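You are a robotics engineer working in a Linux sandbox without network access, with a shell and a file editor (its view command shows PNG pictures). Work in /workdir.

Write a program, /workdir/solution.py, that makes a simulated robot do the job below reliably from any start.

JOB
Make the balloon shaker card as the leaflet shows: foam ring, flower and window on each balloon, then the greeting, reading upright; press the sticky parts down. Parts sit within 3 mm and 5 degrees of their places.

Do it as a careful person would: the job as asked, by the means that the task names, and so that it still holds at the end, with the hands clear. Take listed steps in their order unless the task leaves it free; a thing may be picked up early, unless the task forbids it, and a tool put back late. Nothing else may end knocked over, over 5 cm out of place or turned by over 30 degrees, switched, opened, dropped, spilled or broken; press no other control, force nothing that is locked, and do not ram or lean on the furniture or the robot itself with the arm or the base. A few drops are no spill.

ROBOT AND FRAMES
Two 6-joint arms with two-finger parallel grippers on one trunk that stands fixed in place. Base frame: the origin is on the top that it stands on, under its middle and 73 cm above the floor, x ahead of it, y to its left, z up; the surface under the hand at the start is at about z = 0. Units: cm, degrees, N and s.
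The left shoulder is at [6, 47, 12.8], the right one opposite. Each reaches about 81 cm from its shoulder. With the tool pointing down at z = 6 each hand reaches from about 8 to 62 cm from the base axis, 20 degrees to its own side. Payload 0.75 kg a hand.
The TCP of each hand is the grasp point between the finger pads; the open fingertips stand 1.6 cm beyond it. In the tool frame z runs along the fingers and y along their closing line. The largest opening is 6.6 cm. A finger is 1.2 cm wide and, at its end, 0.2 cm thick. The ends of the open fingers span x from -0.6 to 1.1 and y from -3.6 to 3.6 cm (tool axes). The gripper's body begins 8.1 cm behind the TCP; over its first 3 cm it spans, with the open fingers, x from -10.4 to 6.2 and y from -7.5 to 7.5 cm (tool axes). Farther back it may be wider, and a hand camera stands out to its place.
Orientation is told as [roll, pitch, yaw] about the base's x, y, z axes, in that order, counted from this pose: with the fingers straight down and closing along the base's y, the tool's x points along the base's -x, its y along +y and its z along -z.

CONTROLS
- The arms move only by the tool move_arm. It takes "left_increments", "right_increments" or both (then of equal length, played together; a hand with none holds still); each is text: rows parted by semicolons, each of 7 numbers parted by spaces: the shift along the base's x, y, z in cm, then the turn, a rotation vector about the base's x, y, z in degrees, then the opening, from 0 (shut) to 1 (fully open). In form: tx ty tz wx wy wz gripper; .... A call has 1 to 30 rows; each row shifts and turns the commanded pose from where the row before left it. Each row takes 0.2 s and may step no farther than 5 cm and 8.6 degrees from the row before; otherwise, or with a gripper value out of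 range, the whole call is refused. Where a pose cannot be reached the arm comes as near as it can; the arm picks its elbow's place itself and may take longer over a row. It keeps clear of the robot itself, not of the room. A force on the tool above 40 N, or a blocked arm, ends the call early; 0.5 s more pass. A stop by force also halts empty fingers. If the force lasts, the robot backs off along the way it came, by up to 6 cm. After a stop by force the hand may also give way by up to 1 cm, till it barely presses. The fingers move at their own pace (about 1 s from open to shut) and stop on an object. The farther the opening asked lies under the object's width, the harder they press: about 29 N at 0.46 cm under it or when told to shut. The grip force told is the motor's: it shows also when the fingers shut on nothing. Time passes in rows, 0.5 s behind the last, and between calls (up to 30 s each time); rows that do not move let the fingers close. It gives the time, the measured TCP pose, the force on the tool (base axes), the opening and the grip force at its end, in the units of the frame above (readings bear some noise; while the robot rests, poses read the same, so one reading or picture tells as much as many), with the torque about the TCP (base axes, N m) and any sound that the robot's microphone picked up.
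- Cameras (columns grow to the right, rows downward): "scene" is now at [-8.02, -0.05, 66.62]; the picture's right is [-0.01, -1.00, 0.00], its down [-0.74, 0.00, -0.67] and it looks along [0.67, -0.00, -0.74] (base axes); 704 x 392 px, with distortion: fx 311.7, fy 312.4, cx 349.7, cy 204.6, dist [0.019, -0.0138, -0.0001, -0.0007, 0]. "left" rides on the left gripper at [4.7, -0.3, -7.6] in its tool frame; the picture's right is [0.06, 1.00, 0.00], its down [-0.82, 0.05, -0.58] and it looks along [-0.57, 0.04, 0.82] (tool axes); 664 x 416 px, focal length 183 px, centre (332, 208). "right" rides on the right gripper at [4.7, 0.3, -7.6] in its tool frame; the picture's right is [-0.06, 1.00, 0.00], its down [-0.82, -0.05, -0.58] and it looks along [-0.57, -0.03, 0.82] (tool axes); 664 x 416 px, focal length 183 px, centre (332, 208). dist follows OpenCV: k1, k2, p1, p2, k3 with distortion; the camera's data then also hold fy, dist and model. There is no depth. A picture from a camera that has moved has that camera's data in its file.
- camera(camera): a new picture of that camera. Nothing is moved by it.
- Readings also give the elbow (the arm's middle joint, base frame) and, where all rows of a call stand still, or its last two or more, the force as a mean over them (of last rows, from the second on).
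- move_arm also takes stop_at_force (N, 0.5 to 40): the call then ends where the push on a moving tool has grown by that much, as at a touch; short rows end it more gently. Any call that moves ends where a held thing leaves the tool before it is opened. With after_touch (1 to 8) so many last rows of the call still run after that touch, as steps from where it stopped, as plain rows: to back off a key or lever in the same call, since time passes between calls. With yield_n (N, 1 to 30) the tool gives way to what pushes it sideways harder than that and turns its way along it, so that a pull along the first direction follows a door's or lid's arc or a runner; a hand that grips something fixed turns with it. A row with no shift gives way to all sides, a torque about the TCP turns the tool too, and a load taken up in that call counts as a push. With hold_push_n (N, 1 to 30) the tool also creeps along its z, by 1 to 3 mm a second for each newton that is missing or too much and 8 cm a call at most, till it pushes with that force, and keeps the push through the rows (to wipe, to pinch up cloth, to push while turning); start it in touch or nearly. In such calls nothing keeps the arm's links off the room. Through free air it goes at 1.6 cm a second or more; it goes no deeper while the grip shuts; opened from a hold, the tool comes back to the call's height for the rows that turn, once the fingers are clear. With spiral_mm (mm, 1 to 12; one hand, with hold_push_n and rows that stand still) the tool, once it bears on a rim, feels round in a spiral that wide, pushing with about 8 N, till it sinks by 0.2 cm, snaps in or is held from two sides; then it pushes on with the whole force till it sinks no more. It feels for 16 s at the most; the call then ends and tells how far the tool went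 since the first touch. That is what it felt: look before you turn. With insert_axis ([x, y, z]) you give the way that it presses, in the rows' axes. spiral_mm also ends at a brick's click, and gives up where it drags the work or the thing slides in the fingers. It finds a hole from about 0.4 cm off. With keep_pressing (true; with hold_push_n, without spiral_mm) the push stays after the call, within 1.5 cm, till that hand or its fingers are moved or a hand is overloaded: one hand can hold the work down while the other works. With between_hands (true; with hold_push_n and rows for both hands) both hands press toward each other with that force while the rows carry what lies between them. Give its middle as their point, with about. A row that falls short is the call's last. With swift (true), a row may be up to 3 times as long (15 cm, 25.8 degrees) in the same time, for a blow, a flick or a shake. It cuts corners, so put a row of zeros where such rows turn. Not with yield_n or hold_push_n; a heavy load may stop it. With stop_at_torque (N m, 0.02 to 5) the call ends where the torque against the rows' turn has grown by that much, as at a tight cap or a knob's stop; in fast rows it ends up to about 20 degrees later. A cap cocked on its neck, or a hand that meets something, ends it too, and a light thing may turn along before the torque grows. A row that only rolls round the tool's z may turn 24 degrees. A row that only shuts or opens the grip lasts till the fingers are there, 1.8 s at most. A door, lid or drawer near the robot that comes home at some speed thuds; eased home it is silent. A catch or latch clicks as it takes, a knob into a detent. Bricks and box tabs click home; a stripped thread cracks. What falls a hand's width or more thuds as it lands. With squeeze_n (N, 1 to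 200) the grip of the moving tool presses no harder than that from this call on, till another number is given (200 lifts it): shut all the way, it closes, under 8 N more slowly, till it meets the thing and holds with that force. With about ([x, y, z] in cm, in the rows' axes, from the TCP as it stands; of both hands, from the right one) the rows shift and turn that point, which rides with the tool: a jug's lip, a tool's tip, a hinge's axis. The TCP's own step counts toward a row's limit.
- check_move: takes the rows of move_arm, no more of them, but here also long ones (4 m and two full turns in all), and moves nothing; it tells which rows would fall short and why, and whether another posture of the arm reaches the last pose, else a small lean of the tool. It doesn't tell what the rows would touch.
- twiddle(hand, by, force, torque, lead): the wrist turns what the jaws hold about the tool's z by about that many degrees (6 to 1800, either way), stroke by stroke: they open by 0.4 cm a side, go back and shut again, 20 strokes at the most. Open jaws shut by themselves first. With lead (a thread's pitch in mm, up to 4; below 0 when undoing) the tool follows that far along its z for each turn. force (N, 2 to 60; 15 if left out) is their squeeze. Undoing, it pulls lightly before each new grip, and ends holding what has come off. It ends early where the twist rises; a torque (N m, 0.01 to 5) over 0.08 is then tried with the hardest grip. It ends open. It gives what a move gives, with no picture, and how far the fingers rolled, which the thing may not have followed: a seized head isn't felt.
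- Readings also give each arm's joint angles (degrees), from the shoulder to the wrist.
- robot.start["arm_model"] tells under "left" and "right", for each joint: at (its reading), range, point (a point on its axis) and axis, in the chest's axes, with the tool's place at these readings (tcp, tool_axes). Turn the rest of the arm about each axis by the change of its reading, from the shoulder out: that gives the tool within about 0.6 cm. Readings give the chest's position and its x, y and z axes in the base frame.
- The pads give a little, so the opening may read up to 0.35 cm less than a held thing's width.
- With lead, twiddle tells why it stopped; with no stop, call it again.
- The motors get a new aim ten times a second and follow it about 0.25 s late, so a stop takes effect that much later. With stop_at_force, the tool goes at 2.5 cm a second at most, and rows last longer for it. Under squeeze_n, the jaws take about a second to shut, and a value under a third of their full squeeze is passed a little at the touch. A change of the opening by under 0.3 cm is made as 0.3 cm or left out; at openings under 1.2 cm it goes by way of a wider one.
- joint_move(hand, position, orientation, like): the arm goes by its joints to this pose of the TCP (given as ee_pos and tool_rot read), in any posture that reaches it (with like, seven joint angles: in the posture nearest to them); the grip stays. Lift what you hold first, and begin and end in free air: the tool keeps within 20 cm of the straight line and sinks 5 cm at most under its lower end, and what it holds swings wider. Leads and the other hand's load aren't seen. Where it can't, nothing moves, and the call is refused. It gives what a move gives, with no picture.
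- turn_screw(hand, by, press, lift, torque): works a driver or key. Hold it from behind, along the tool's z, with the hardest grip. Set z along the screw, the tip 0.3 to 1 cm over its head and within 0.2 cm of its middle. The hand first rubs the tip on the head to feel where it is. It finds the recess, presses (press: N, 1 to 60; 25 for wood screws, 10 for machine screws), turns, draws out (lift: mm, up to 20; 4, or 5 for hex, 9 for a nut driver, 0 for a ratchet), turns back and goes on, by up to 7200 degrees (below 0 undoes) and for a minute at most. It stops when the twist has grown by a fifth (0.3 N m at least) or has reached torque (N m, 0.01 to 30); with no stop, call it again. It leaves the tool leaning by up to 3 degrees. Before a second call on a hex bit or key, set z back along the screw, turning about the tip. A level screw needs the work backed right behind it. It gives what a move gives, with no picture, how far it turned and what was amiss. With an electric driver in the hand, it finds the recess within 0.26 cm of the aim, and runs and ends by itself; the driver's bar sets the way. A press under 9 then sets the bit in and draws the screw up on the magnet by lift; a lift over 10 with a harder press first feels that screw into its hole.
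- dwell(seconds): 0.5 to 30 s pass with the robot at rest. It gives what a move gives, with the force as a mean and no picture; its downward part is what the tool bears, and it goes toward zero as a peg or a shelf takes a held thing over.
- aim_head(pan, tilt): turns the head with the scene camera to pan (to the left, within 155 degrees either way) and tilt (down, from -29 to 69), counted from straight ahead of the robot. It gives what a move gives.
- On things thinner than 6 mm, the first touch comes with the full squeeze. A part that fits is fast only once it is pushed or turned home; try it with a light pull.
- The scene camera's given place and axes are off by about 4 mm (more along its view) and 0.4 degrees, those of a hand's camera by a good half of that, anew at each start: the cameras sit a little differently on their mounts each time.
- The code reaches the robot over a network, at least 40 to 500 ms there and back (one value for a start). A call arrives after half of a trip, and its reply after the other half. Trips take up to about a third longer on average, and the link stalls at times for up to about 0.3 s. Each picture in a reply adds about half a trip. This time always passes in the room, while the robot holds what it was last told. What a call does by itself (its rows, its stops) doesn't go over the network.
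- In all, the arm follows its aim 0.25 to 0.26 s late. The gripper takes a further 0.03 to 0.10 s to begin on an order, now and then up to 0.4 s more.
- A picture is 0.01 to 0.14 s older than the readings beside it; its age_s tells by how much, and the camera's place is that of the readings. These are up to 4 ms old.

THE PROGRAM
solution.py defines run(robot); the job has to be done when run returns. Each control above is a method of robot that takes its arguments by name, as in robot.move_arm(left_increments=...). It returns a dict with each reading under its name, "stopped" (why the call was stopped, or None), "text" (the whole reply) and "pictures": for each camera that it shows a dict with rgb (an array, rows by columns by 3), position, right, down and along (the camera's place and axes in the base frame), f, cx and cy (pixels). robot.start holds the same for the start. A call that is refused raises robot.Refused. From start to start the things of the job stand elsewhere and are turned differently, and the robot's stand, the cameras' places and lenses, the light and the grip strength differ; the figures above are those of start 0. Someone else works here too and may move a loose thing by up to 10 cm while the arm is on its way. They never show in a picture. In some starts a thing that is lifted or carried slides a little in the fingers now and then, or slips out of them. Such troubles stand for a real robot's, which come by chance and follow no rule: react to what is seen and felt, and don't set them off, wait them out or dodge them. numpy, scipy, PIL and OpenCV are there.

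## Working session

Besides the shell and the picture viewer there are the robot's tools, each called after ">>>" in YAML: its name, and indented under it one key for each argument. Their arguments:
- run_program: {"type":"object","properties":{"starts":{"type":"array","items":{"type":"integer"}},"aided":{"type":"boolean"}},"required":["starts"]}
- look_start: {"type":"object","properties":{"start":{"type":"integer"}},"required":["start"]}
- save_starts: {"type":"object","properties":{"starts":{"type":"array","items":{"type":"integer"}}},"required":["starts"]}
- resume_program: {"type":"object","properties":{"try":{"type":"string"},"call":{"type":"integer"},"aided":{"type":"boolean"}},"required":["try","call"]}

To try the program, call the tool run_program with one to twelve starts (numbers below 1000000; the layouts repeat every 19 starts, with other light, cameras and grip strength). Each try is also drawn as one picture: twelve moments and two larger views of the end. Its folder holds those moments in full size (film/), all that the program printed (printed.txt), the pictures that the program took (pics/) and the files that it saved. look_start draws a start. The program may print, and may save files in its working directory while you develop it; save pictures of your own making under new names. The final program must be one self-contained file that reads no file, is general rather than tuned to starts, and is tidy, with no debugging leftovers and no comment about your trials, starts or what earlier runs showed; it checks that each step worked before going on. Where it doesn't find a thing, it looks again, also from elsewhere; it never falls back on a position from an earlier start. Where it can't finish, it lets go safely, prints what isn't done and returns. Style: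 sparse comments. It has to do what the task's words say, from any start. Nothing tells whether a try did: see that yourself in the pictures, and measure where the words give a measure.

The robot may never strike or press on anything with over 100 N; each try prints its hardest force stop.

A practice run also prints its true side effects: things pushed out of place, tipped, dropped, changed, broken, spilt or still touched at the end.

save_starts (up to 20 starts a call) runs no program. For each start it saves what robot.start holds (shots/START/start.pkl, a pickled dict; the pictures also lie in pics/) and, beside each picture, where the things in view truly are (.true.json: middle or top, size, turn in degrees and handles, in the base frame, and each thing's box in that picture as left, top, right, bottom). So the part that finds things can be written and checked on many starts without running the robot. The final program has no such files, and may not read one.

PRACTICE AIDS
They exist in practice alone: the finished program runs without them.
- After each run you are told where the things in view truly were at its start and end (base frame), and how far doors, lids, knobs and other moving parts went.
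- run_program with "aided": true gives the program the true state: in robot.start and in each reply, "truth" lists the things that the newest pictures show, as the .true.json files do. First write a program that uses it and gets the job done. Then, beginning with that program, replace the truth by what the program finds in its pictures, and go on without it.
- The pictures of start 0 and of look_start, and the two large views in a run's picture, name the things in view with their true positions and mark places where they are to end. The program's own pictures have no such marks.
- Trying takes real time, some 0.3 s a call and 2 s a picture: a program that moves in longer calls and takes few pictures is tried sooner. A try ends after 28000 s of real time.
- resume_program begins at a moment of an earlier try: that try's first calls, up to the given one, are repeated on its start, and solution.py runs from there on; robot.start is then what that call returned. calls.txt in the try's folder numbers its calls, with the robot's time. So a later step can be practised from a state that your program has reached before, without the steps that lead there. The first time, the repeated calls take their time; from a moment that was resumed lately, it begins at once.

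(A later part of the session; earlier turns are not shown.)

View /tmp/m.png

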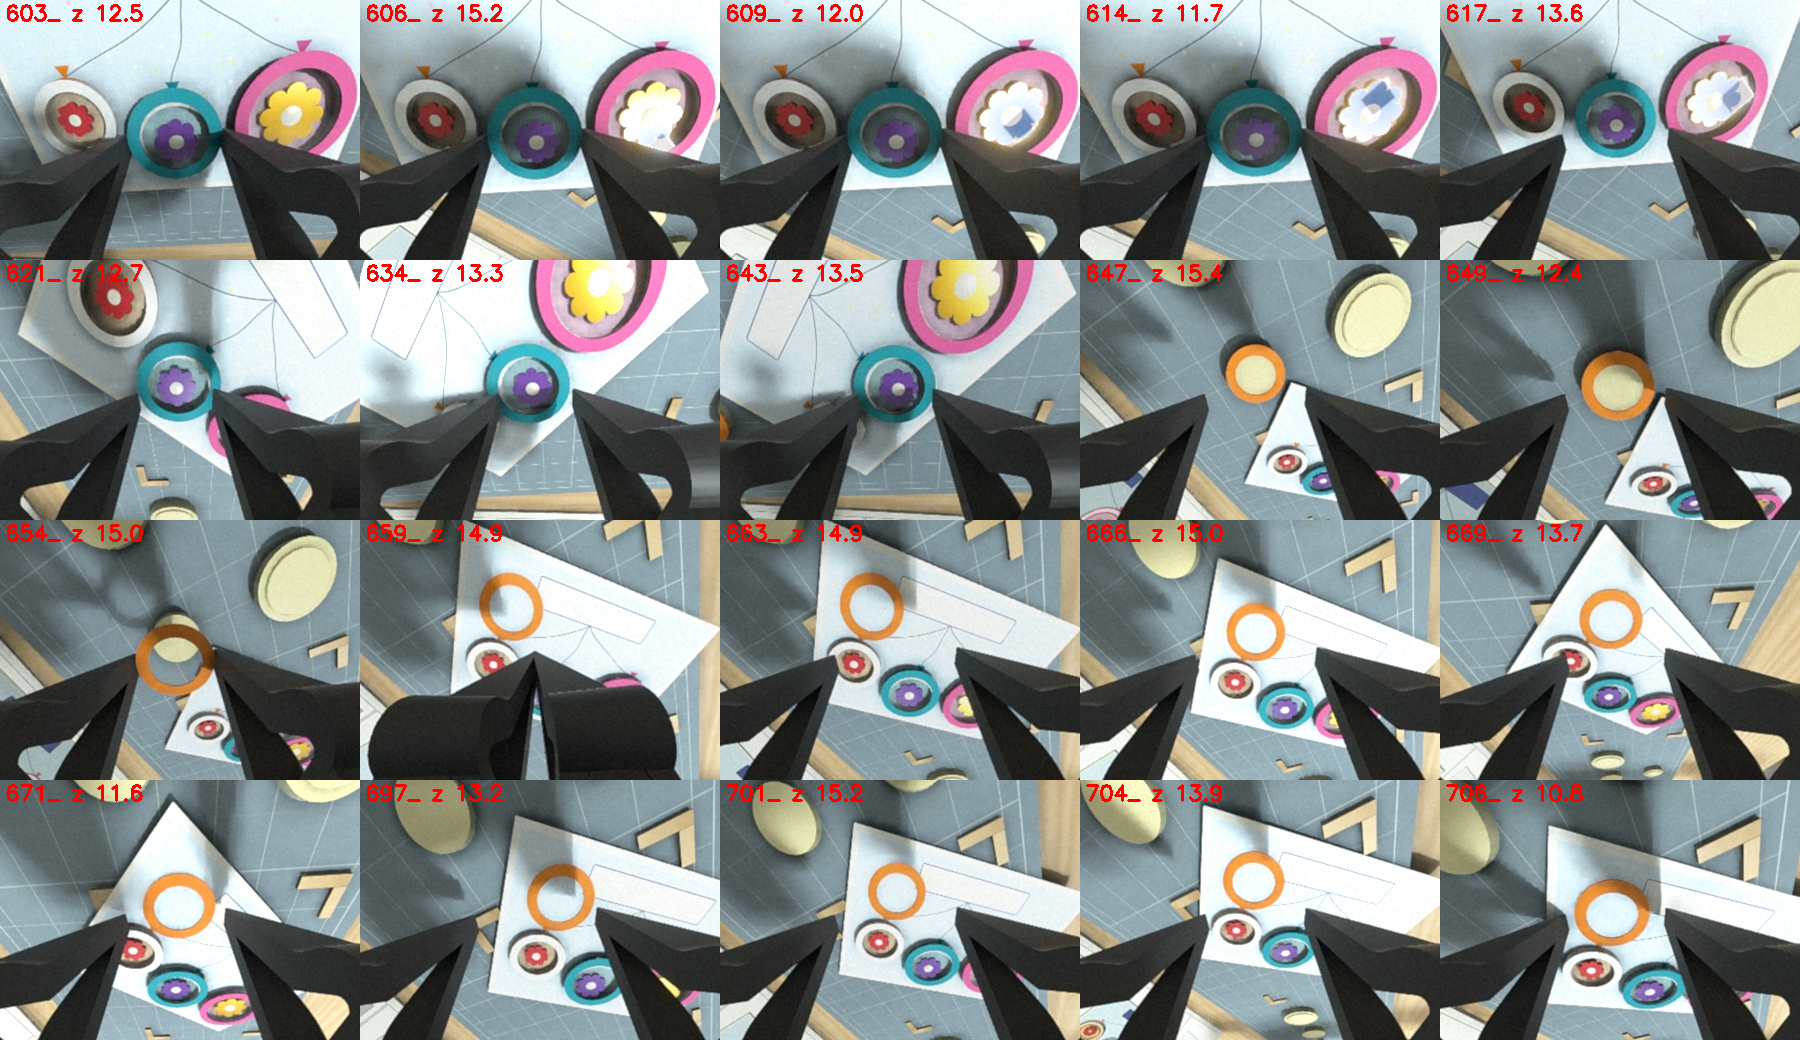

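```bash
cd /workdir/dev; ls -la . src; wc -l src/*.py; cat src/a_geom.py src/b_kit.py
```

```text
.:
total 300960
drwxr-xr-x 4 agent agent      4096 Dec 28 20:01 .
drwxr-xr-x 8 agent agent      4096 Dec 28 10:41 ..
-rw-r--r-- 1 agent agent        38 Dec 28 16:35 DROP.txt
-rw-r--r-- 1 agent agent       524 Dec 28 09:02 an1.py
-rw-r--r-- 1 agent agent       898 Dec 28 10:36 an10.py
-rw-r--r-- 1 agent agent       664 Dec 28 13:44 an11.py
-rw-r--r-- 1 agent agent      1181 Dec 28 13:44 an12.py
-rw-r--r-- 1 agent agent      1763 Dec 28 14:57 an13.py
-rw-r--r-- 1 agent agent       649 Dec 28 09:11 an2.py
-rw-r--r-- 1 agent agent       321 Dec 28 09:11 an3.py
-rw-r--r-- 1 agent agent       571 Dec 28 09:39 an4.py
-rw-r--r-- 1 agent agent       816 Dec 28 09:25 an5.py
-rw-r--r-- 1 agent agent      1469 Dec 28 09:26 an6.py
-rw-r--r-- 1 agent agent      1151 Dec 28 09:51 an7.py
-rw-r--r-- 1 agent agent       404 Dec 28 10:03 an8.py
-rw-r--r-- 1 agent agent       991 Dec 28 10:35 an9.py
-rw-r--r-- 1 agent agent      7741 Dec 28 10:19 arm.py
-rw-r--r-- 1 agent agent  18000128 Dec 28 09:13 card.npy
-rw-r--r-- 1 agent agent      2070 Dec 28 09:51 col.py
-rw-r--r-- 1 agent agent        56 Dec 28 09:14 devlog.py
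-rw-r--r-- 1 agent agent      1051 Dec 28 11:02 ev.py
-rw-r--r-- 1 agent agent      1141 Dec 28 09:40 exp1.py
-rw-r--r-- 1 agent agent      1844 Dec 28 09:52 exp2.py
-rw-r--r-- 1 agent agent      2478 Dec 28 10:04 exp3.py
-rw-r--r-- 1 agent agent      2389 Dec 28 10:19 exp4.py
-rw-r--r-- 1 agent agent      1182 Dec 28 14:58 explib.py
-rw-r--r-- 1 agent agent      2821 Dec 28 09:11 fing.py
-rw-r--r-- 1 agent agent      3773 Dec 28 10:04 hand0.py
-rw-r--r-- 1 agent agent      1239 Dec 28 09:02 kin.py
-rw-r--r-- 1 agent agent       520 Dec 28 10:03 lk.py
-rw-r--r-- 1 agent agent       702 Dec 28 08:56 mont.py
-rw-r--r-- 1 agent agent      1089 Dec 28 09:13 mos.py
-rw-r--r-- 1 agent agent       444 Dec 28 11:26 mv.py
-rw-r--r-- 1 agent agent      1377 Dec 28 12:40 ov.py
-rw-r--r-- 1 agent agent  31363328 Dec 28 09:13 parts.npy
-rw-r--r-- 1 agent agent      1193 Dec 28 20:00 picks.py
-rw-r--r-- 1 agent agent      1041 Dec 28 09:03 rect0.py
-rw-r--r-- 1 agent agent      1911 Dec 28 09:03 rect1.py
-rw-r--r-- 1 agent agent       645 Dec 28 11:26 sc2.py
-rw-r--r-- 1 agent agent      1517 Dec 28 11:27 sc3.py
-rw-r--r-- 1 agent agent      1194 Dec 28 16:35 score.py
-rw-r--r-- 1 agent agent      1321 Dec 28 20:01 slides.py
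drwxr-xr-x 2 agent agent      4096 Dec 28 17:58 src
drwxr-xr-x 2 agent agent      4096 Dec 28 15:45 src_v20
-rw-r--r-- 1 agent agent       814 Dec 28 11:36 t_card.py
-rw-r--r-- 1 agent agent      1429 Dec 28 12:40 t_fl.py
-rw-r--r-- 1 agent agent       833 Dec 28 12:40 t_fl2.py
-rw-r--r-- 1 agent agent      1930 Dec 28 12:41 t_fl3.py
-rw-r--r-- 1 agent agent      1773 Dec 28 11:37 t_hand.py
-rw-r--r-- 1 agent agent      1722 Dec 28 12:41 t_ring.py
-rw-r--r-- 1 agent agent      1230 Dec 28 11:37 t_scene.py
-rw-r--r-- 1 agent agent       828 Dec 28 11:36 t_sq.py
-rw-r--r-- 1 agent agent       894 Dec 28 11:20 tint.py
-rw-r--r-- 1 agent agent      1294 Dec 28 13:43 tr.py
-rw-r--r-- 1 agent agent      1138 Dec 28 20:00 trace.py
-rw-r--r-- 1 agent agent      2884 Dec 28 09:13 trk.py
-rw-r--r-- 1 agent agent 258573019 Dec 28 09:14 views.pkl
-rw-r--r-- 1 agent agent      7665 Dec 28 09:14 vis.py

src:
total 76
drwxr-xr-x 2 agent agent  4096 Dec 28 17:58 .
drwxr-xr-x 4 agent agent  4096 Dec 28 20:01 ..
-rw-r--r-- 1 agent agent  3250 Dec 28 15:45 a_geom.py
-rw-r--r-- 1 agent agent  3919 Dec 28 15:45 b_kit.py
-rw-r--r-- 1 agent agent 10502 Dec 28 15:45 c_vision.py
-rw-r--r-- 1 agent agent  7183 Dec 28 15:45 d_board.py
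-rw-r--r-- 1 agent agent  9508 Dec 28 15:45 e_arm.py
-rw-r--r-- 1 agent agent  8161 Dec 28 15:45 f_hand.py
-rw-r--r-- 1 agent agent 14954 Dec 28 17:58 g_job.py
-rw-r--r-- 1 agent agent  3391 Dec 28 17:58 z_dev.py
  112 src/a_geom.py
   99 src/b_kit.py
  232 src/c_vision.py
  130 src/d_board.py
  191 src/e_arm.py
  178 src/f_hand.py
  332 src/g_job.py
   76 src/z_dev.py
 1350 total
"""Makes the balloon shaker card: foam rings, flowers, windows, then the greeting.

Lengths are in cm, angles in degrees, forces in N. Poses are 4 x 4 matrices, in the board frame
(under the middle of the cutting mat) unless they belong to an arm.
"""
from contextlib import suppress
from dataclasses import dataclass
from itertools import product

import cv2
import numpy as np
from scipy.ndimage import gaussian_filter1d
from scipy.optimize import linprog
from scipy.spatial.transform import Rotation


class Trouble(Exception):
    """A step did not work."""


class Slip(Trouble):
    """The fingers felt their load go."""


# ---------------------------------------------------------------- geometry

UP = np.array([0.0, 0.0, 1.0])
inv = np.linalg.inv
norm = np.linalg.norm


def turn(rotvec):
    return Rotation.from_rotvec(rotvec, degrees=True).as_matrix()


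def pose(rot=np.eye(3), pos=(0, 0, 0)):
    out = np.eye(4)
    out[:3, :3], out[:3, 3] = rot, pos
    return out


def flat(pos, yaw=0.0):
    return pose(turn(UP * yaw), pos)


def yaw_of(frame):
    return np.degrees(np.arctan2(-frame[0, 1], frame[1, 1]))


def tilt_of(frame):
    return np.degrees(np.arccos(min(abs(frame[2, 2]), 1.0)))


def apply(frame, points):
    return np.asarray(points) @ frame[:3, :3].T + frame[:3, 3]


def nudge(frame, step):
    """Shifts a frame by step[:3] and turns it in place by step[3:]."""
    return pose(turn(step[3:]) @ frame[:3, :3], frame[:3, 3] + step[:3])


def raised(frame, by):
    return pose(frame[:3, :3], frame[:3, 3] + UP * by)


def at_height(frame, z):
    return raised(frame, z - frame[2, 3])


def levelled(frame, most=0.0):
    """The frame with its tilt cut down to most."""
    axis = np.cross(frame[:3, 2], UP)
    return nudge(frame, np.r_[0, 0, 0, axis / (norm(axis) + 1e-9) * max(tilt_of(frame) - most, 0)])


def apart(a, b):
    return norm((a - b)[:2, 3])


def gap(goal, frame):
    rotvec = Rotation.from_matrix(goal[:3, :3] @ frame[:3, :3].T).as_rotvec(degrees=True)
    return np.r_[goal[:3, 3] - frame[:3, 3], rotvec]


def wrap(angle, period=360.0):
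    return (angle + period / 2) % period - period / 2


# An outline is an array of point pairs: a point on an edge and one just ahead, counterclockwise.

def segment(a, b, step=0.5, trim=0.0):
    a, b = np.array(a, float), np.array(b, float)
    length = norm(b - a)
    count = max(2, round((length - 2 * trim) / step))
    along = trim + (np.arange(count) + 0.5) / count * (length - 2 * trim)
    return a + (along[:, None] + [0, 0.01])[..., None] * (b - a) / length


def rectangle(half, z=0.0, step=0.5, trim=0.0):
    corners = [(half[0] * i, half[1] * j, z) for i, j in ((1, -1), (1, 1), (-1, 1), (-1, -1), (1, -1))]
    return np.concatenate([segment(a, b, step, trim) for a, b in zip(corners, corners[1:])])


def arc(radius, centre=(0, 0, 0), start=0.0, end=360.0, count=72):
    angle = np.radians(start + (np.arange(count)[:, None] + 0.5) / count * (end - start) + [0, 0.3])
    return np.stack([np.cos(angle), np.sin(angle), 0 * angle], -1) * radius + centre


def petals(radius):
    petal = arc(0.3 * radius, (0.7 * radius, 0, 0), -70, 70, 9)
    return np.concatenate([apply(flat((0, 0, 0), angle), petal) for angle in range(0, 360, 45)])


# ---------------------------------------------------------------- the kit

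MAT_Z, CARD_Z, STAND_Z = 1.7, 1.8, 2.6
MAT_HALF = np.array([12.0, 37.0])
CARD_HALF = np.array([6.35, 8.9])
GRID = 2.5
RING_THICK = 0.5
WHITE = (0.11, -0.06)


def tint_of(rgb):
    """Log red/green and log blue/green."""
    logs = np.log(rgb + 10)
    return logs[..., ::2] - logs[..., 1:2]


@dataclass(eq=False)
class Part:
    """A flat part. Its pose is that of its underside's middle; place is where it belongs on the card."""
    name: str
    kind: str
    half: float
    hole: float
    thick: float
    tint: tuple  # against the mat's colour
    place: tuple
    half_length: float = 0.0
    pose: np.ndarray = None
    stand: np.ndarray = None
    astray: bool = False  # it may lie tilted, and on anything

    @property
    def reach(self):
        return max(self.half, self.half_length)

    @property
    def period(self):
        """The turn after which the part looks the same; None if it is round."""
        return {"flower": 45.0, "greeting": 360.0}.get(self.kind)

    def outline(self):
        if self.kind == "greeting":
            return rectangle((self.half, self.half_length), step=0.2, trim=0.1)
        if self.kind == "flower":
            return petals(self.half)
        return np.concatenate([arc(self.half), arc(self.hole)[:, ::-1]])

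    def beyond(self, xy):
        """How far points lie outside the part's rim."""
        if self.kind == "greeting":
            return (np.abs(xy) - (self.half, self.half_length)).max(-1)
        return norm(xy, axis=-1) - self.half * (0.93 if self.kind == "flower" else 1)

    def depth(self, xy):
        """How far points lie outside the part's coloured face."""
        return np.maximum(self.beyond(xy), self.hole - norm(xy, axis=-1)) if self.hole else self.beyond(xy)

    def covers(self, xy):
        return (self.depth(xy) if self.kind == "ring" else self.beyond(xy)) < 0

    def likeness(self, rgb):
        """From 0 to 1: how much of the part's colour there is in balanced pixels."""
        tint, own = tint_of(rgb), np.array(self.tint, np.float32)
        if self.kind == "ring":
            return np.exp(-np.square(tint - own).sum(-1) / (2 * 0.07 ** 2)) * np.clip(rgb.mean(-1) / 65 - 2, 0.3, 1)
        along, aside = tint @ own / (own @ own), tint @ (own[::-1] * [-1, 1]) / (own @ own)
        return np.clip(1.3 * (along - 1.5 * np.abs(aside)) - 0.1, 0, 1).astype(np.float32)


def kit():
    """The parts, in the leaflet's order."""
    pink, teal, orange = (2.0, 5.3), (2.9, -0.7), (1.5, -5.8)
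    return [
        Part("large ring", "ring", 2.8, 2.26, RING_THICK, WHITE, (*pink, 0)),
        Part("medium ring", "ring", 2.4, 1.86, RING_THICK, WHITE, (*teal, 0)),
        Part("small ring", "ring", 2.0, 1.46, RING_THICK, WHITE, (*orange, 0)),
        Part("gold flower", "flower", 1.6, 0.53, 0.3, (0.31, -1.2), (*pink, 0)),
        Part("purple flower", "flower", 1.25, 0.42, 0.3, (0.47, 0.62), (*teal, 0)),
        Part("red flower", "flower", 0.9, 0.3, 0.3, (1.1, 0.05), (*orange, 0)),
        Part("pink window", "window", 2.9, 2.24, 0.12, (0.8, 0.33), (*pink, RING_THICK)),
        Part("teal window", "window", 2.5, 1.85, 0.12, (-0.85, 0.0), (*teal, RING_THICK)),
        Part("orange window", "window", 2.1, 1.43, 0.12, (0.57, -0.85), (*orange, RING_THICK)),
        Part("greeting", "greeting", 0.9, 0.0, 0.3, (-0.12, 0.52), (-4.4, 0.0, 0), half_length=4.2),
    ]


def grid_lines():
    x, y = MAT_HALF - 1
    xs = np.r_[-x, np.arange(-(x // GRID), x // GRID + 1) * GRID, x]
    ys = np.r_[-y, np.arange(-(y // GRID), y // GRID + 1) * GRID, y]
    return np.concatenate([segment((v, -y, MAT_Z), (v, y, MAT_Z), 0.62) for v in xs] +
                          [segment((-x, v, MAT_Z), (x, v, MAT_Z), 0.62) for v in ys])


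MAT_GRID = grid_lines()
MAT_RIM = rectangle(MAT_HALF, MAT_Z, 0.6)
CARD_RIM = rectangle(CARD_HALF, 0.0, 0.3, 0.3)
```

```bash
cd /workdir/dev; cat src/c_vision.py
```

```text
# ---------------------------------------------------------------- vision

FIXED = 0.01  # prior for what is known not to change
LEVEL_PRIOR = [0.3, 0.3, FIXED, FIXED, FIXED, 5]


def camera_pose(picture):
    axes = np.transpose([picture["right"], picture["down"], picture["along"]])
    return pose(Rotation.from_matrix(axes).as_matrix(), picture["position"])


class View:
    """A picture, with its camera's pose in the board frame."""

    def __init__(self, picture, camera):
        self.rgb = np.asarray(picture["rgb"], np.float32)
        self.focal = np.array([picture["f"], picture.get("fy", picture["f"])])
        self.centre = np.array([picture["cx"], picture["cy"]]) - 0.5
        self.dist = picture.get("dist")
        self.camera = camera
        self.free = np.ones(self.rgb.shape[:2], np.uint8)

    def project(self, points, camera=None):
        camera = self.camera if camera is None else camera
        local = (points - camera[:3, 3]) @ camera[:3, :3]
        xy = local[..., :2] / np.maximum(local[..., 2:], 0.05)
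        if self.dist is not None:
            r2 = np.minimum((xy ** 2).sum(-1, keepdims=True), 3.0)
            xy = xy * (1 + self.dist[0] * r2 + self.dist[1] * r2 ** 2)
        return xy * self.focal + self.centre

    def sample(self, uv, image=None):
        image = self.rgb if image is None else image
        grid = np.clip(uv, -9, 9999).astype(np.float32).reshape(len(uv), -1, 2)
        return cv2.remap(image, grid, None, cv2.INTER_LINEAR).reshape(uv.shape[:-1] + image.shape[2:])

    def sees(self, uv):
        return self.sample(uv, self.free) > 0

    def hide(self, points, margin=3):
        outline = np.clip(self.project(points), -5000, 5000).astype(np.int32)
        cv2.fillPoly(self.free, [outline], 0)
        cv2.polylines(self.free, [outline], True, 0, 2 * margin)

    def balance(self, points):
        """Scales the colours so that the mat at these points is mid grey."""
        uv = self.project(points)
        seen = self.sample(uv)[self.sees(uv)]
        if len(seen) > 10:
            tints = tint_of(seen)
            alike = norm(tints[:, None] - tints, axis=-1) < 0.025
            self.rgb = self.rgb * (130 / (np.median(seen[alike[alike.sum(1).argmax()]], axis=0) + 1))

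    def match(self, measure, depth, centre, span, size, scale, yaws=(0.0,)):
        """Slides a shape over a level plane; returns its best pose and how far it stands out there."""
        band = 0.25 + 1.5 / scale
        rim = int((size + band) * scale)
        x, y = (np.arange(-n, n + 1) / scale for n in (np.multiply(span, scale).astype(int) + rim))
        points = np.stack(np.meshgrid(x, y, [0], indexing="ij"), -1)[:, :, 0] + centre
        uv = self.project(points)
        seen = self.sees(uv).astype(np.float32)
        image = measure(self.sample(uv)) * seen
        stencil = np.stack(np.mgrid[-rim:rim + 1, -rim:rim + 1], -1) / scale

        def mean(mask):
            mask = mask.astype(np.float32) / np.float32(mask.sum())
            total, cover = (cv2.matchTemplate(layer, mask, cv2.TM_CCORR) for layer in (image, seen))
            return total / np.where(cover > 0.5, cover, np.nan)

        best, found = -1.0, flat(centre)
        for yaw in yaws:
            outside = depth(stencil @ turn(UP * yaw)[:2, :2])
            inner, outer = mean((outside < 0) & (outside > -2 * band)), mean((outside > 0.1) & (outside < band))
            score = np.nan_to_num((inner - outer) / (np.abs(inner) + np.abs(outer) + 0.3), nan=-1)
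            i, j = np.unravel_index(score.argmax(), score.shape)
            if score[i, j] > best:
                best, found = score[i, j], flat(points[i + rim, j + rim], yaw)
        return found, float(best)

    def seek(self, uv, reach, respond):
        """Looks across each point of a projected outline for the peak of respond(colour profile)."""
        tangent = uv[:, 1] - uv[:, 0]
        tangent /= norm(tangent, axis=1, keepdims=True) + 1e-9
        normal = tangent[:, ::-1] * [-1, 1]
        offsets = np.arange(-2 * reach - 8, 2 * reach + 9) / 2
        across = uv[:, :1] + offsets[:, None] * normal[:, None]
        profile = sum(self.sample(across + k * tangent[:, None]) for k in (-1, 0, 1)) / 3
        free = cv2.erode(self.sample(across, self.free), np.ones((1, 7), np.uint8))
        response = (respond(profile) * free)[:, 7:-7]
        best = response[:, 1:-1].argmax(1) + 1
        a, b, c = (response[np.arange(len(uv)), best + k] for k in (-1, 0, 1))
        peak = (b >= a) & (b >= c) & (a > 0) & (c > 0)
        offset = offsets[7:-7][best] + 0.25 * (a - c) / np.minimum(a - 2 * b + c, -1e-6) * peak
        return normal, offset, np.clip(b, 0, 1) * peak


def slope(signal, sigma=1.5):
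    return gaussian_filter1d(signal, sigma, axis=1, order=1) * sigma * 2.5


def ridge(signal):
    middle = gaussian_filter1d(signal, 1.3, axis=1)
    left, right = np.roll(middle, 5, 1), np.roll(middle, -5, 1)
    return middle - (left + right) / 2 - np.abs(left - right) * 0.3


def soft(response, half):
    response = np.maximum(response, 0)
    return response / (response + half)


def blueness(rgb):
    return np.log((rgb[..., 2] + 10) / (rgb[..., 0] + 10))


def lightness(rgb):
    return np.log(np.clip(rgb.mean(-1), 100, 220))


def mat_rim(profile):
    return soft(-slope(blueness(profile), 2.0) - 0.15, 0.4)


def bright_rim(profile):
    grey = profile.mean(-1)
    return soft(-slope(grey) / (gaussian_filter1d(grey, 4, axis=1) + 10) - 0.1, 0.4)


def dark_rim(profile):
    grey = profile.mean(-1)
    return soft(slope(grey) / (gaussian_filter1d(grey, 4, axis=1) + 10) - 0.1, 0.4)


def light_line(profile):
    grey = profile.mean(-1)
    return soft(ridge(grey) / (gaussian_filter1d(grey, 6, axis=1) + 10) - 0.015, 0.06)


def align(view, features, prior, reaches):
    """Fits a small motion so that outlines fall on their edges in the picture.

    A feature is (outline, respond, place), where place(points, step) projects points under the motion;
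    prior is the motion's expected size. Returns the motion and, for each feature, how many of its points
    were in view and how many found their edge.
    """
    step = np.zeros(len(prior))
    stiffness = np.diag(1 / np.square(prior))
    seen, found = np.zeros((2, len(features)))
    for reach in reaches:
        rows = []
        for index, (outline, respond, place) in enumerate(features):
            uv = place(outline, step)
            keep = view.sees(uv[:, 0]) if len(uv) else []
            seen[index] = np.sum(keep)
            if seen[index]:
                normal, offset, weight = view.seek(uv[keep], reach, respond)
                moved = [place(outline[keep, 0], step + 0.01 * e) - uv[keep, 0] for e in np.eye(len(step))]
                jacobian = (np.array(moved) * normal).sum(-1).T / 0.01
                rows.append(np.column_stack([jacobian, offset, weight, np.full(len(offset), index)]))
        if not rows:
            break
        rows = np.concatenate(rows)
        jacobian, (offset, weight, owner) = rows[:, :-3], rows[:, -3:].T
        change = np.zeros(len(step))
        for scale in np.geomspace(reach / 2, max(reach / 8, 0.35), 8):
            w = weight / (1 + ((offset - jacobian @ change) / scale) ** 2) ** 2
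            change = np.linalg.solve(jacobian.T @ (jacobian * w[:, None]) + stiffness,
                                     jacobian.T @ (w * offset) - stiffness @ step)
        step += change
        hits = (np.abs(offset - jacobian @ change) < 0.7) & (weight > 0.15)
        found = np.bincount(owner[hits].astype(int), minlength=len(features))
    return step, seen, found


def fit_part(view, part, guess, prior, reaches=(5, 3, 2, 2), squash=0.0, axes=np.eye(3)):
    """Refines a part's pose on its silhouette; also returns the share of the outline that fits."""
    def moved(step):
        return nudge(guess, (step.reshape(2, 3) @ axes.T).ravel())

    def colour_edge(profile):
        grey = profile.mean(-1)
        change = norm(slope(profile - 0.7 * grey[..., None]), axis=-1) / (gaussian_filter1d(grey, 6, axis=1) + 10)
        like = gaussian_filter1d(part.likeness(profile), 1.0, axis=1)
        return soft(change - 0.015, 0.12) * soft(np.roll(like, 3, 1) - 0.6 * np.roll(like, -4, 1), 0.03)

    def place(points, step):
        return view.project(apply(moved(step), points))

    heights = (0.14, 0.2) if part.kind == "flower" else (0, part.thick)
    bottom, top = (part.outline() * [1 + squash / 2, 1 - squash, 1] + UP * z for z in heights)
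    outward = np.cross(bottom[:, 1] - bottom[:, 0], UP) / norm(bottom[:, 1] - bottom[:, 0], axis=1)[:, None]
    sight = apply(inv(guess), view.camera[:3, 3]) - bottom[:, 0]
    wall = (sight * outward).sum(-1) / norm(sight, axis=1)
    features = [(np.where(wall[:, None, None] > 0, bottom, top), colour_edge, place)]
    if part.kind == "ring":
        features.append((top[wall > 0.25], bright_rim, place))
    step, seen, found = align(view, features, prior, reaches)
    return moved(step), found[0] / max(seen[0], 0.4 * len(top))


def find_part(view, part, centre, span, scale, yaws=None):
    """Searches around centre for a part that lies level; returns its rough pose and a score."""
    if part.kind != "greeting":
        yaws = (0.0,)
    elif yaws is None:
        yaws = np.arange(-90.0, 90.0, 6.0)
    size = np.hypot(part.half, part.half_length)
    top, score = view.match(part.likeness, part.depth, centre + UP * part.thick * 0.6, span, size, scale, yaws)
    return raised(top, -part.thick * 0.6), score


def on_petals(view, part, guess):
    """Turns a flower's guessed pose onto its petals."""
    if part.kind != "flower":
        return guess
    rim = arc(0.93 * part.half, UP * part.thick * 0.6, count=96)[:, 0]
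    uv = view.project(apply(guess, rim))
    like = part.likeness(view.sample(uv))
    seen = view.sees(uv)
    wave = ((like - (like * seen).sum() / max(seen.sum(), 1)) * seen * np.exp(8j * np.arctan2(rim[:, 1], rim[:, 0])))
    return guess @ flat((0, 0, 0), np.angle(wave.sum(), deg=True) / 8)


def reads_backward(view, part):
    """Tells by the gap between the greeting's words, which lies before its middle."""
    x, y = np.meshgrid(np.linspace(-0.25, 0.25, 7), np.linspace(-1.0, 1.0, 41))
    uv = view.project(apply(part.pose, np.stack([x, y, np.full_like(x, part.thick)], -1)))
    ink = gaussian_filter1d(view.sample(uv)[..., 0].mean(1), 2.0)
    log("ink", ink)
    return view.sees(uv).all() and ink[:20].min() < 0.8 * ink[21:].min()
```

```bash
cd /workdir/dev; cat src/d_board.py src/e_arm.py
```

```text
class Board:
    """The cutting mat in the base frame, with the card and the parts on it."""

    def __init__(self):
        self.frame = np.eye(4)
        self.card = None
        self.parts = kit()

    def home(self, part):
        return self.card @ pose(pos=part.place)

    def on_card(self, points, margin=0.0):
        return (np.abs(apply(inv(self.card), points)[..., :2]) < CARD_HALF + margin).all(-1)

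    def surface(self, points, without):
        """The height of whatever lies under these points, but for one part."""
        height = np.where(self.on_card(points), CARD_Z, MAT_Z)
        for part in self.parts:
            if part.stand is not None:
                inside = -part.beyond(apply(inv(part.stand), points)[..., :2])
                boss = 0.2 * (part.kind == "ring") * (inside > 0.6)
                height = np.maximum(height, (STAND_Z + boss) * (inside > 0.3))
            if part is not without and part.pose is not None:
                top = part.pose[2, 3] + part.thick
                height = np.maximum(height, top * part.covers(apply(inv(part.pose), points)[..., :2]))
        return height

    def rest(self, part, frame):
        """The pose in which a part comes to lie when it is let down from a level pose."""
        grid = np.mgrid[-22:23, -22:23].reshape(2, -1).T * part.reach / 22
        xy = grid[part.covers(grid)]
        heights = self.surface(apply(frame, np.c_[xy, np.zeros(len(xy))]), part)
        along_x, along_y, z = linprog([0, 0, 1], -np.c_[xy, np.ones(len(xy))], -heights, bounds=(None, None)).x
        return at_height(frame, z) @ pose(turn(np.degrees(np.arctan([along_y, -along_x, 0]))))

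    def recognise(self, view, part, centre, span):
        """Finds a part that may lie tilted and at any height; returns its pose and the share of it that fits."""
        found, score = find_part(view, part, np.r_[centre[:2], np.clip(centre[2], MAT_Z, STAND_Z)], (span, span), 7.0)
        if score < 0.05:
            return found, 0.0
        eye = view.camera[:3, 3]
        sight = (found[:3, 3] - eye) / (found[2, 3] - eye[2])
        heading = yaw_of(part.pose) + wrap(yaw_of(found) - yaw_of(part.pose), 180)
        guesses = [flat(eye + sight * (STAND_Z - eye[2]), heading)] * (part.stand is None)
        for z in np.arange(MAT_Z, STAND_Z + 0.7, 0.15):
            lying = self.rest(part, flat(eye + sight * (z - eye[2]), heading))
            if abs(lying[2, 3] - z) < 0.16 and all(norm(gap(lying, other)) > 0.3 for other in guesses):
                guesses.append(lying)
        fits = [(found, 0.0)]
        for guess in guesses:
            fitted, share = fit_part(view, part, on_petals(view, part, guess), [0.3, 0.3, 0.2, 8, 8, 5], (8, 5, 3, 2, 2))
            lying = self.rest(part, flat(fitted[:3, 3], yaw_of(fitted)))
            lying[:2, 3] += sight[:2] * (lying[2, 3] - fitted[2, 3])
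            settled, settled_share = fit_part(view, part, lying, LEVEL_PRIOR)
            fits.append((settled, settled_share) if settled_share > share - 0.05 else (fitted, share - 0.05))
        return max(fits, key=lambda fit: fit[1])

    def find(self, picture):
        """Finds the mat and the card in a picture of the scene camera; returns that view."""
        def box(half):
            return lambda xy: (np.abs(xy) - half).max(-1)

        view = View(picture, camera_pose(picture))
        mat, _ = view.match(blueness, box(MAT_HALF), np.array([35, 0, MAT_Z]), (20, 30), norm(MAT_HALF), 1.0,
                            np.arange(-45.0, 46.0, 1.5))
        camera = inv(at_height(mat, 0)) @ view.camera
        rim = MAT_RIM, mat_rim, lambda points, step: view.project(points, nudge(camera, step))
        step, seen, found = align(view, [rim], [1, 1, 0.5, 0.3, 0.3, 1], [8, 4, 2, 2])
        log("mat", step, seen, found)
        if found[0] < 0.35 * len(MAT_RIM):
            raise Trouble("the cutting mat is not in sight")
        view.camera = nudge(camera, step)
        frame = camera_pose(picture) @ inv(view.camera)
        frame = flat(apply(frame, UP * MAT_Z) * [1, 1, 0], yaw_of(frame))
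        if self.card is None or norm(gap(frame, self.frame)) > 1.5:
            self.frame = frame
        view.balance(MAT_GRID[:, 0] + [0.9, 0.9, 0])

        card, _ = view.match(lightness, box(CARD_HALF), UP * CARD_Z, MAT_HALF - 5, norm(CARD_HALF), 3.0,
                                 np.arange(-90.0, 90.0, 3.0))
        rim = CARD_RIM, bright_rim, lambda points, step: view.project(apply(nudge(card, step), points))
        step, seen, found = align(view, [rim], [0.5, 0.5, 0.01, 0.01, 0.01, 2], [3, 2, 2])
        log("card", 0, card[:2, 3], yaw_of(card), step, seen, found)
        if found[0] < 0.4 * len(CARD_RIM):
            raise Trouble("the card is not in sight")
        ways = [flat(nudge(card, step)[:3, 3], yaw_of(card) + step[5] + yaw) for yaw in (0, 180)]
        if self.card is None or min(norm(gap(way, self.card)) for way in ways) > 1.5:
            self.card = max(ways, key=lambda way: self.pinkness(view, way))
        return view

    def pinkness(self, view, card):
        largest = self.parts[0]
        points = apply(card, arc(largest.half / 2, largest.place)[:, 0])
        return np.median(tint_of(view.sample(view.project(points)))[:, 0])

    def track(self, view):
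        """Corrects a hand camera's pose on the mat's grid and rim, and the card's pose with it."""
        def fit(camera, wide):
            def on_mat(points, step):
                return view.project(points, nudge(camera, step[:6]))

            def on_card(points, step):
                return on_mat(apply(self.card @ flat((*step[6:8], 0), step[8]), points), step)

            def near(outline, distance):
                return outline[norm(outline[:, 0] - camera[:3, 3], axis=1) < distance]

            prior = [0.8, 0.8, 0.8, 3, 3, 3]
            if wide:
                features = [(near(MAT_RIM, 60), mat_rim, on_mat), (CARD_RIM, bright_rim, on_card)]
                step, _, _ = align(view, features, prior + [0.01] * 3, [30, 20, 10, 5, 3])
                return fit(nudge(camera, step[:6]), False)
            grid = near(MAT_GRID[~self.on_card(MAT_GRID[:, 0], 0.6)], 2.2 * (camera[2, 3] - MAT_Z))
            features = [(grid, light_line, on_mat), (near(MAT_RIM, 40), mat_rim, on_mat),
                        (CARD_RIM, bright_rim, on_card)]
            step, seen, found = align(view, features, prior + [0.07, 0.07, 0.25], [7, 4, 2, 2])
            return found.sum(), nudge(camera, step[:6]), step[6:], seen, found

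        support, camera, shift, seen, found = max((fit(view.camera, wide) for wide in (False, True)),
                                                  key=lambda result: result[0])
        log("track", seen, found, shift)
        if support < max(60, 0.25 * seen.sum()):
            raise Trouble("the hand camera has lost the mat")
        view.camera = camera
        if found[2] > 50 and norm(camera[:3, 3] - self.card[:3, 3]) < 22:
            self.card = self.card @ flat((*shift[:2], 0), shift[2])
        points = MAT_GRID[:, 0] + [0.9, 0.9, 0]
        view.balance(points[~self.on_card(points, 1.0) & (norm(points - camera[:3, 3], axis=1) < 25)])


# ---------------------------------------------------------------- arms

DOWN = np.diag([-1.0, 1.0, -1.0])
TIP = pose(pos=(0.25, 0.0, 1.6))  # middle of the fingertips' ends in the tool frame
MAX_OPENING = 6.6
JOINTS = [0, 1, 3, 4, 5, 6]
JOINT_PLAY = np.array([0.14, 0.85, 0.33, 0.12, 0.17, 0.11])  # half the dead band that friction leaves
JOINT_SCATTER = np.array([0.06, 0.13, 0.2, 0.11, 0.2, 0.1])
JOINT_STIFFNESS = np.array([7.0, 7.0, 8.0, 3.0, 3.0, 3.0])  # N cm per square degree
SHOULDER = [1]
LEVEL_JOINTS = [0, 3, 4, 5]  # these hardly change the fingertips' height


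def level(pos, yaw, lean=0.0):
    """A pose of the fingertips: pointing down, leaning outward about their closing line."""
    return pose(turn(UP * yaw) @ turn([0, -lean, 0]) @ DOWN, pos)


def eased(count):
    return 1 - np.linspace(1, 0, count + 1)[1:] ** 1.4


class Chain:
    """Kinematics of one arm, from its joints to the fingertips."""

    def __init__(self, model, chest):
        self.at = np.array(model["at"])[JOINTS]
        self.range = np.array(model["range"])[JOINTS]
        self.points = apply(chest, np.array(model["point"])[JOINTS])
        axes = np.array(model["axis"])[JOINTS] @ chest[:3, :3].T
        self.axes = axes / norm(axes, axis=1, keepdims=True)
        tool = pose(Rotation.from_matrix(np.transpose(model["tool_axes"])).as_matrix(), model["tcp"])
        self.end = chest @ tool @ TIP

    def forward(self, q):
        frame, axes, points = np.eye(4), [], []
        for rot, axis, point in zip(turn(self.axes * (q - self.at)[:, None]), self.axes, self.points):
            axes.append(frame[:3, :3] @ axis)
            points.append(apply(frame, point))
            frame = frame @ pose(rot, point - rot @ point)
        end = frame @ self.end
        return end, np.vstack([np.radians(np.cross(axes, end[:3, 3] - points).T), np.transpose(axes)])

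    def inverse(self, goal, q):
        for _ in range(30):
            end, jacobian = self.forward(q)
            change = np.linalg.solve(jacobian.T @ jacobian + 1e-5 * np.eye(6), jacobian.T @ gap(goal, end))
            q = q + change / max(1.0, np.abs(change).max() / 15)
            if np.abs(change).max() < 1e-3:
                break
        return q

    def reaches(self, goal, q):
        """Whether a pose can be had with the elbow well bent and no joint near its stop."""
        q = self.inverse(goal, q)
        return (norm(gap(goal, self.forward(q)[0])) < 0.05 and q[2] > 44
                and (np.abs(q - self.range.mean(1)) < np.diff(self.range)[:, 0] / 2 - 5).all())


class Arm:
    """Moves the fingertips by the arm's readings, leading each joint by the play that its friction leaves."""

    def __init__(self, robot, side):
        self.robot, self.side = robot, side
        start = robot.start
        self.chain = Chain(start["arm_model"][side], pose(np.transpose(start["chest axes"]), start["chest position"]))
        self.read(start)
        self.aim = self.end
        self.grip = min(self.width / MAX_OPENING, 1.0)
        self.bands = np.column_stack([np.zeros(6), JOINT_PLAY])
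        self.doubt = np.array([np.diag([0.3 + play, 0.2 * play]) ** 2 for play in JOINT_PLAY])

    def read(self, reply):
        rot = Rotation.from_euler("xyz", reply[self.side + "_tool_rot"], degrees=True).as_matrix() @ DOWN
        self.end = pose(rot, reply[self.side + "_ee_pos"]) @ TIP
        q = np.array(reply[self.side + "_joint angles"])[JOINTS]
        end, jacobian = self.chain.forward(q)
        weight = jacobian.T / np.square([0.02, 0.02, 0.02, 0.08, 0.08, 0.08])
        self.q = q + np.linalg.solve(weight @ jacobian + np.eye(6) / 0.06 ** 2, weight @ gap(self.end, end))
        self.width = reply[self.side + "_gripper_width"]
        self.squeeze = reply[self.side + "_finger_force"]
        self.force = np.array(reply.get(self.side + "_mean force", reply[self.side + "_wrist_force"]))

    def send(self, aims, **options):
        rows, still = [], all(aim is self.aim for aim in aims)
        for aim in aims:
            step = gap(aim @ inv(TIP), self.aim @ inv(TIP))
            count = int(max(norm(step[:3]) / 4.9, norm(step[3:]) / 8.4)) + 1
            rows += [" ".join(f"{v:.4f}" for v in (*step / count, self.grip))] * count
            self.aim = aim
        for first in range(0, len(rows), 30):
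            reply = self.robot.move_arm(**{self.side + "_increments": ";".join(rows[first:first + 30])}, **options)
            self.read(reply)
            log("move", self.side, self.aim, reply)
            if reply["stopped"]:
                if not still:
                    self.resume()
                raise (Slip if "held thing" in reply["stopped"] else Trouble)(reply["stopped"])

    def swing(self, goal):
        """Moves by the joints to a pose in free air, after which the commanded pose is known exactly."""
        tool = goal @ inv(TIP)
        angles = Rotation.from_matrix(tool[:3, :3] @ DOWN).as_euler("xyz", degrees=True)
        like = np.insert(self.chain.inverse(goal, self.q), 2, 0.0)
        self.read(self.robot.joint_move(hand=self.side, position=tool[:3, 3].tolist(), orientation=angles.tolist(),
                                        like=like.tolist()))
        self.aim = goal

    def resume(self):
        """Gives the arm a known aim where it stands, after a call that ended early."""
        self.aim = self.end
        with suppress(self.robot.Refused):
            self.swing(self.chain.forward(self.q + self.band(self.q)[0])[0])

    def band(self, q):
        """Middle and half width of each joint's dead band; the shoulder's grows with its load."""
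        return self.bands[:, 0], self.bands[:, 1] + 0.6 * np.sin(np.radians(q[1])) * np.eye(6)[1]

    def follow(self, path, free=True):
        """Runs the joints through a path and leaves them free of strain; in free air it learns their play."""
        start, last = self.q, self.chain.inverse(self.aim, self.q)
        ways = np.sign(np.diff(path, axis=0, prepend=[start]))
        middle, half = self.band(start)
        aims = list(np.linspace(last, start + middle + ways[0] * half * 0.9, 4)[1:])
        for q, way in zip(path, ways):
            middle, half = self.band(q)
            aims.append(q + middle + way * half)
        aims += [aims[-1], aims[-1], q + middle]
        moving = ways.any(0)
        self.send([self.chain.forward(np.where(moving, aim, last))[0] for aim in aims])
        log("learn", self.side, start, q, self.q, way, aims[-2] - self.q, self.bands.copy(), None, free)
        self.doubt += np.diag([0.008, 0.003]) ** 2 * (np.abs(q - start).max() + 3) ** 2
        for j in np.flatnonzero(moving & free):
            row = np.array([1, way[j]])
            gain = self.doubt[j] @ row / (row @ self.doubt[j] @ row + JOINT_SCATTER[j] ** 2)
            self.bands[j] += gain * np.clip(q[j] - self.q[j], -1.5, 1.5)
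            self.doubt[j] -= np.outer(gain, row @ self.doubt[j])
        self.bands[:, 0] += 0.5 * (q - self.q) * (~moving & free)

    def move(self, goal, speed):
        """Goes along a straight line, at speed cm a row."""
        q, path = self.q, []
        origin, total = self.chain.forward(q)[0], gap(goal, self.end)
        for share in eased(int(max(norm(total[:3]) / speed, norm(total[3:]) / 7) * 1.4) + 3):
            q = self.chain.inverse(nudge(origin, total * share), q)
            path.append(q)
        if norm(gap(nudge(origin, total), self.chain.forward(q)[0])) > 0.5:
            raise Trouble(f"the {self.side} arm cannot reach that far")
        self.follow(np.array(path))

    def trim(self, step, joints, free=True):
        """Makes a short step with those of the joints whose help outweighs their scatter."""
        tolerance = np.array([0.05, 0.05, 0.1, 1.5, 1.5, 0.6])
        jacobian, step = self.chain.forward(self.q)[1] / tolerance[:, None], step / tolerance
        options = []
        for mask in list(product((False, True), repeat=len(joints)))[1:]:
            chosen, change = np.compress(mask, joints), np.zeros(6)
            change[chosen] = np.linalg.lstsq(jacobian[:, chosen], step, rcond=None)[0]
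            scatter = np.square(jacobian * JOINT_SCATTER)[:, chosen].sum()
            options.append((np.square(step - jacobian @ change).sum() + 0.5 * scatter, change))
        change = min(options, key=lambda option: option[0])[1]
        with suppress(Slip):
            self.follow(self.q + np.outer(eased(3 + int(np.abs(change).max() * 1.5)), change), free)

    def shoulder_step(self, rise):
        """How the fingertips move when the shoulder alone raises them by so much."""
        column = self.chain.forward(self.q)[1][:, SHOULDER[0]]
        return column * rise / column[2]

    def push(self, force):
        """Bears straight down with about this force for a second; returns the force felt."""
        q = self.q
        levers = -self.chain.forward(q)[1][2]
        middle, half = self.band(q)
        slack = np.sign(levers) * half * (np.abs(levers) > 0.15)

        def bear(forces):
            leads = [levers * f / JOINT_STIFFNESS + slack * min(f / 3, 1) for f in forces]
            self.send([self.chain.forward(q + middle + lead)[0] for lead in leads])

        bear([*np.linspace(0, force, 7), *[force] * 7])
        felt = self.force[2]
        bear(np.linspace(force, 0, 4))
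        return felt

    def set_opening(self, width, squeeze=200):
        self.grip = min(width / MAX_OPENING, 1.0)
        with suppress(Slip):
            self.send([self.aim] * 2, squeeze_n=squeeze)
```

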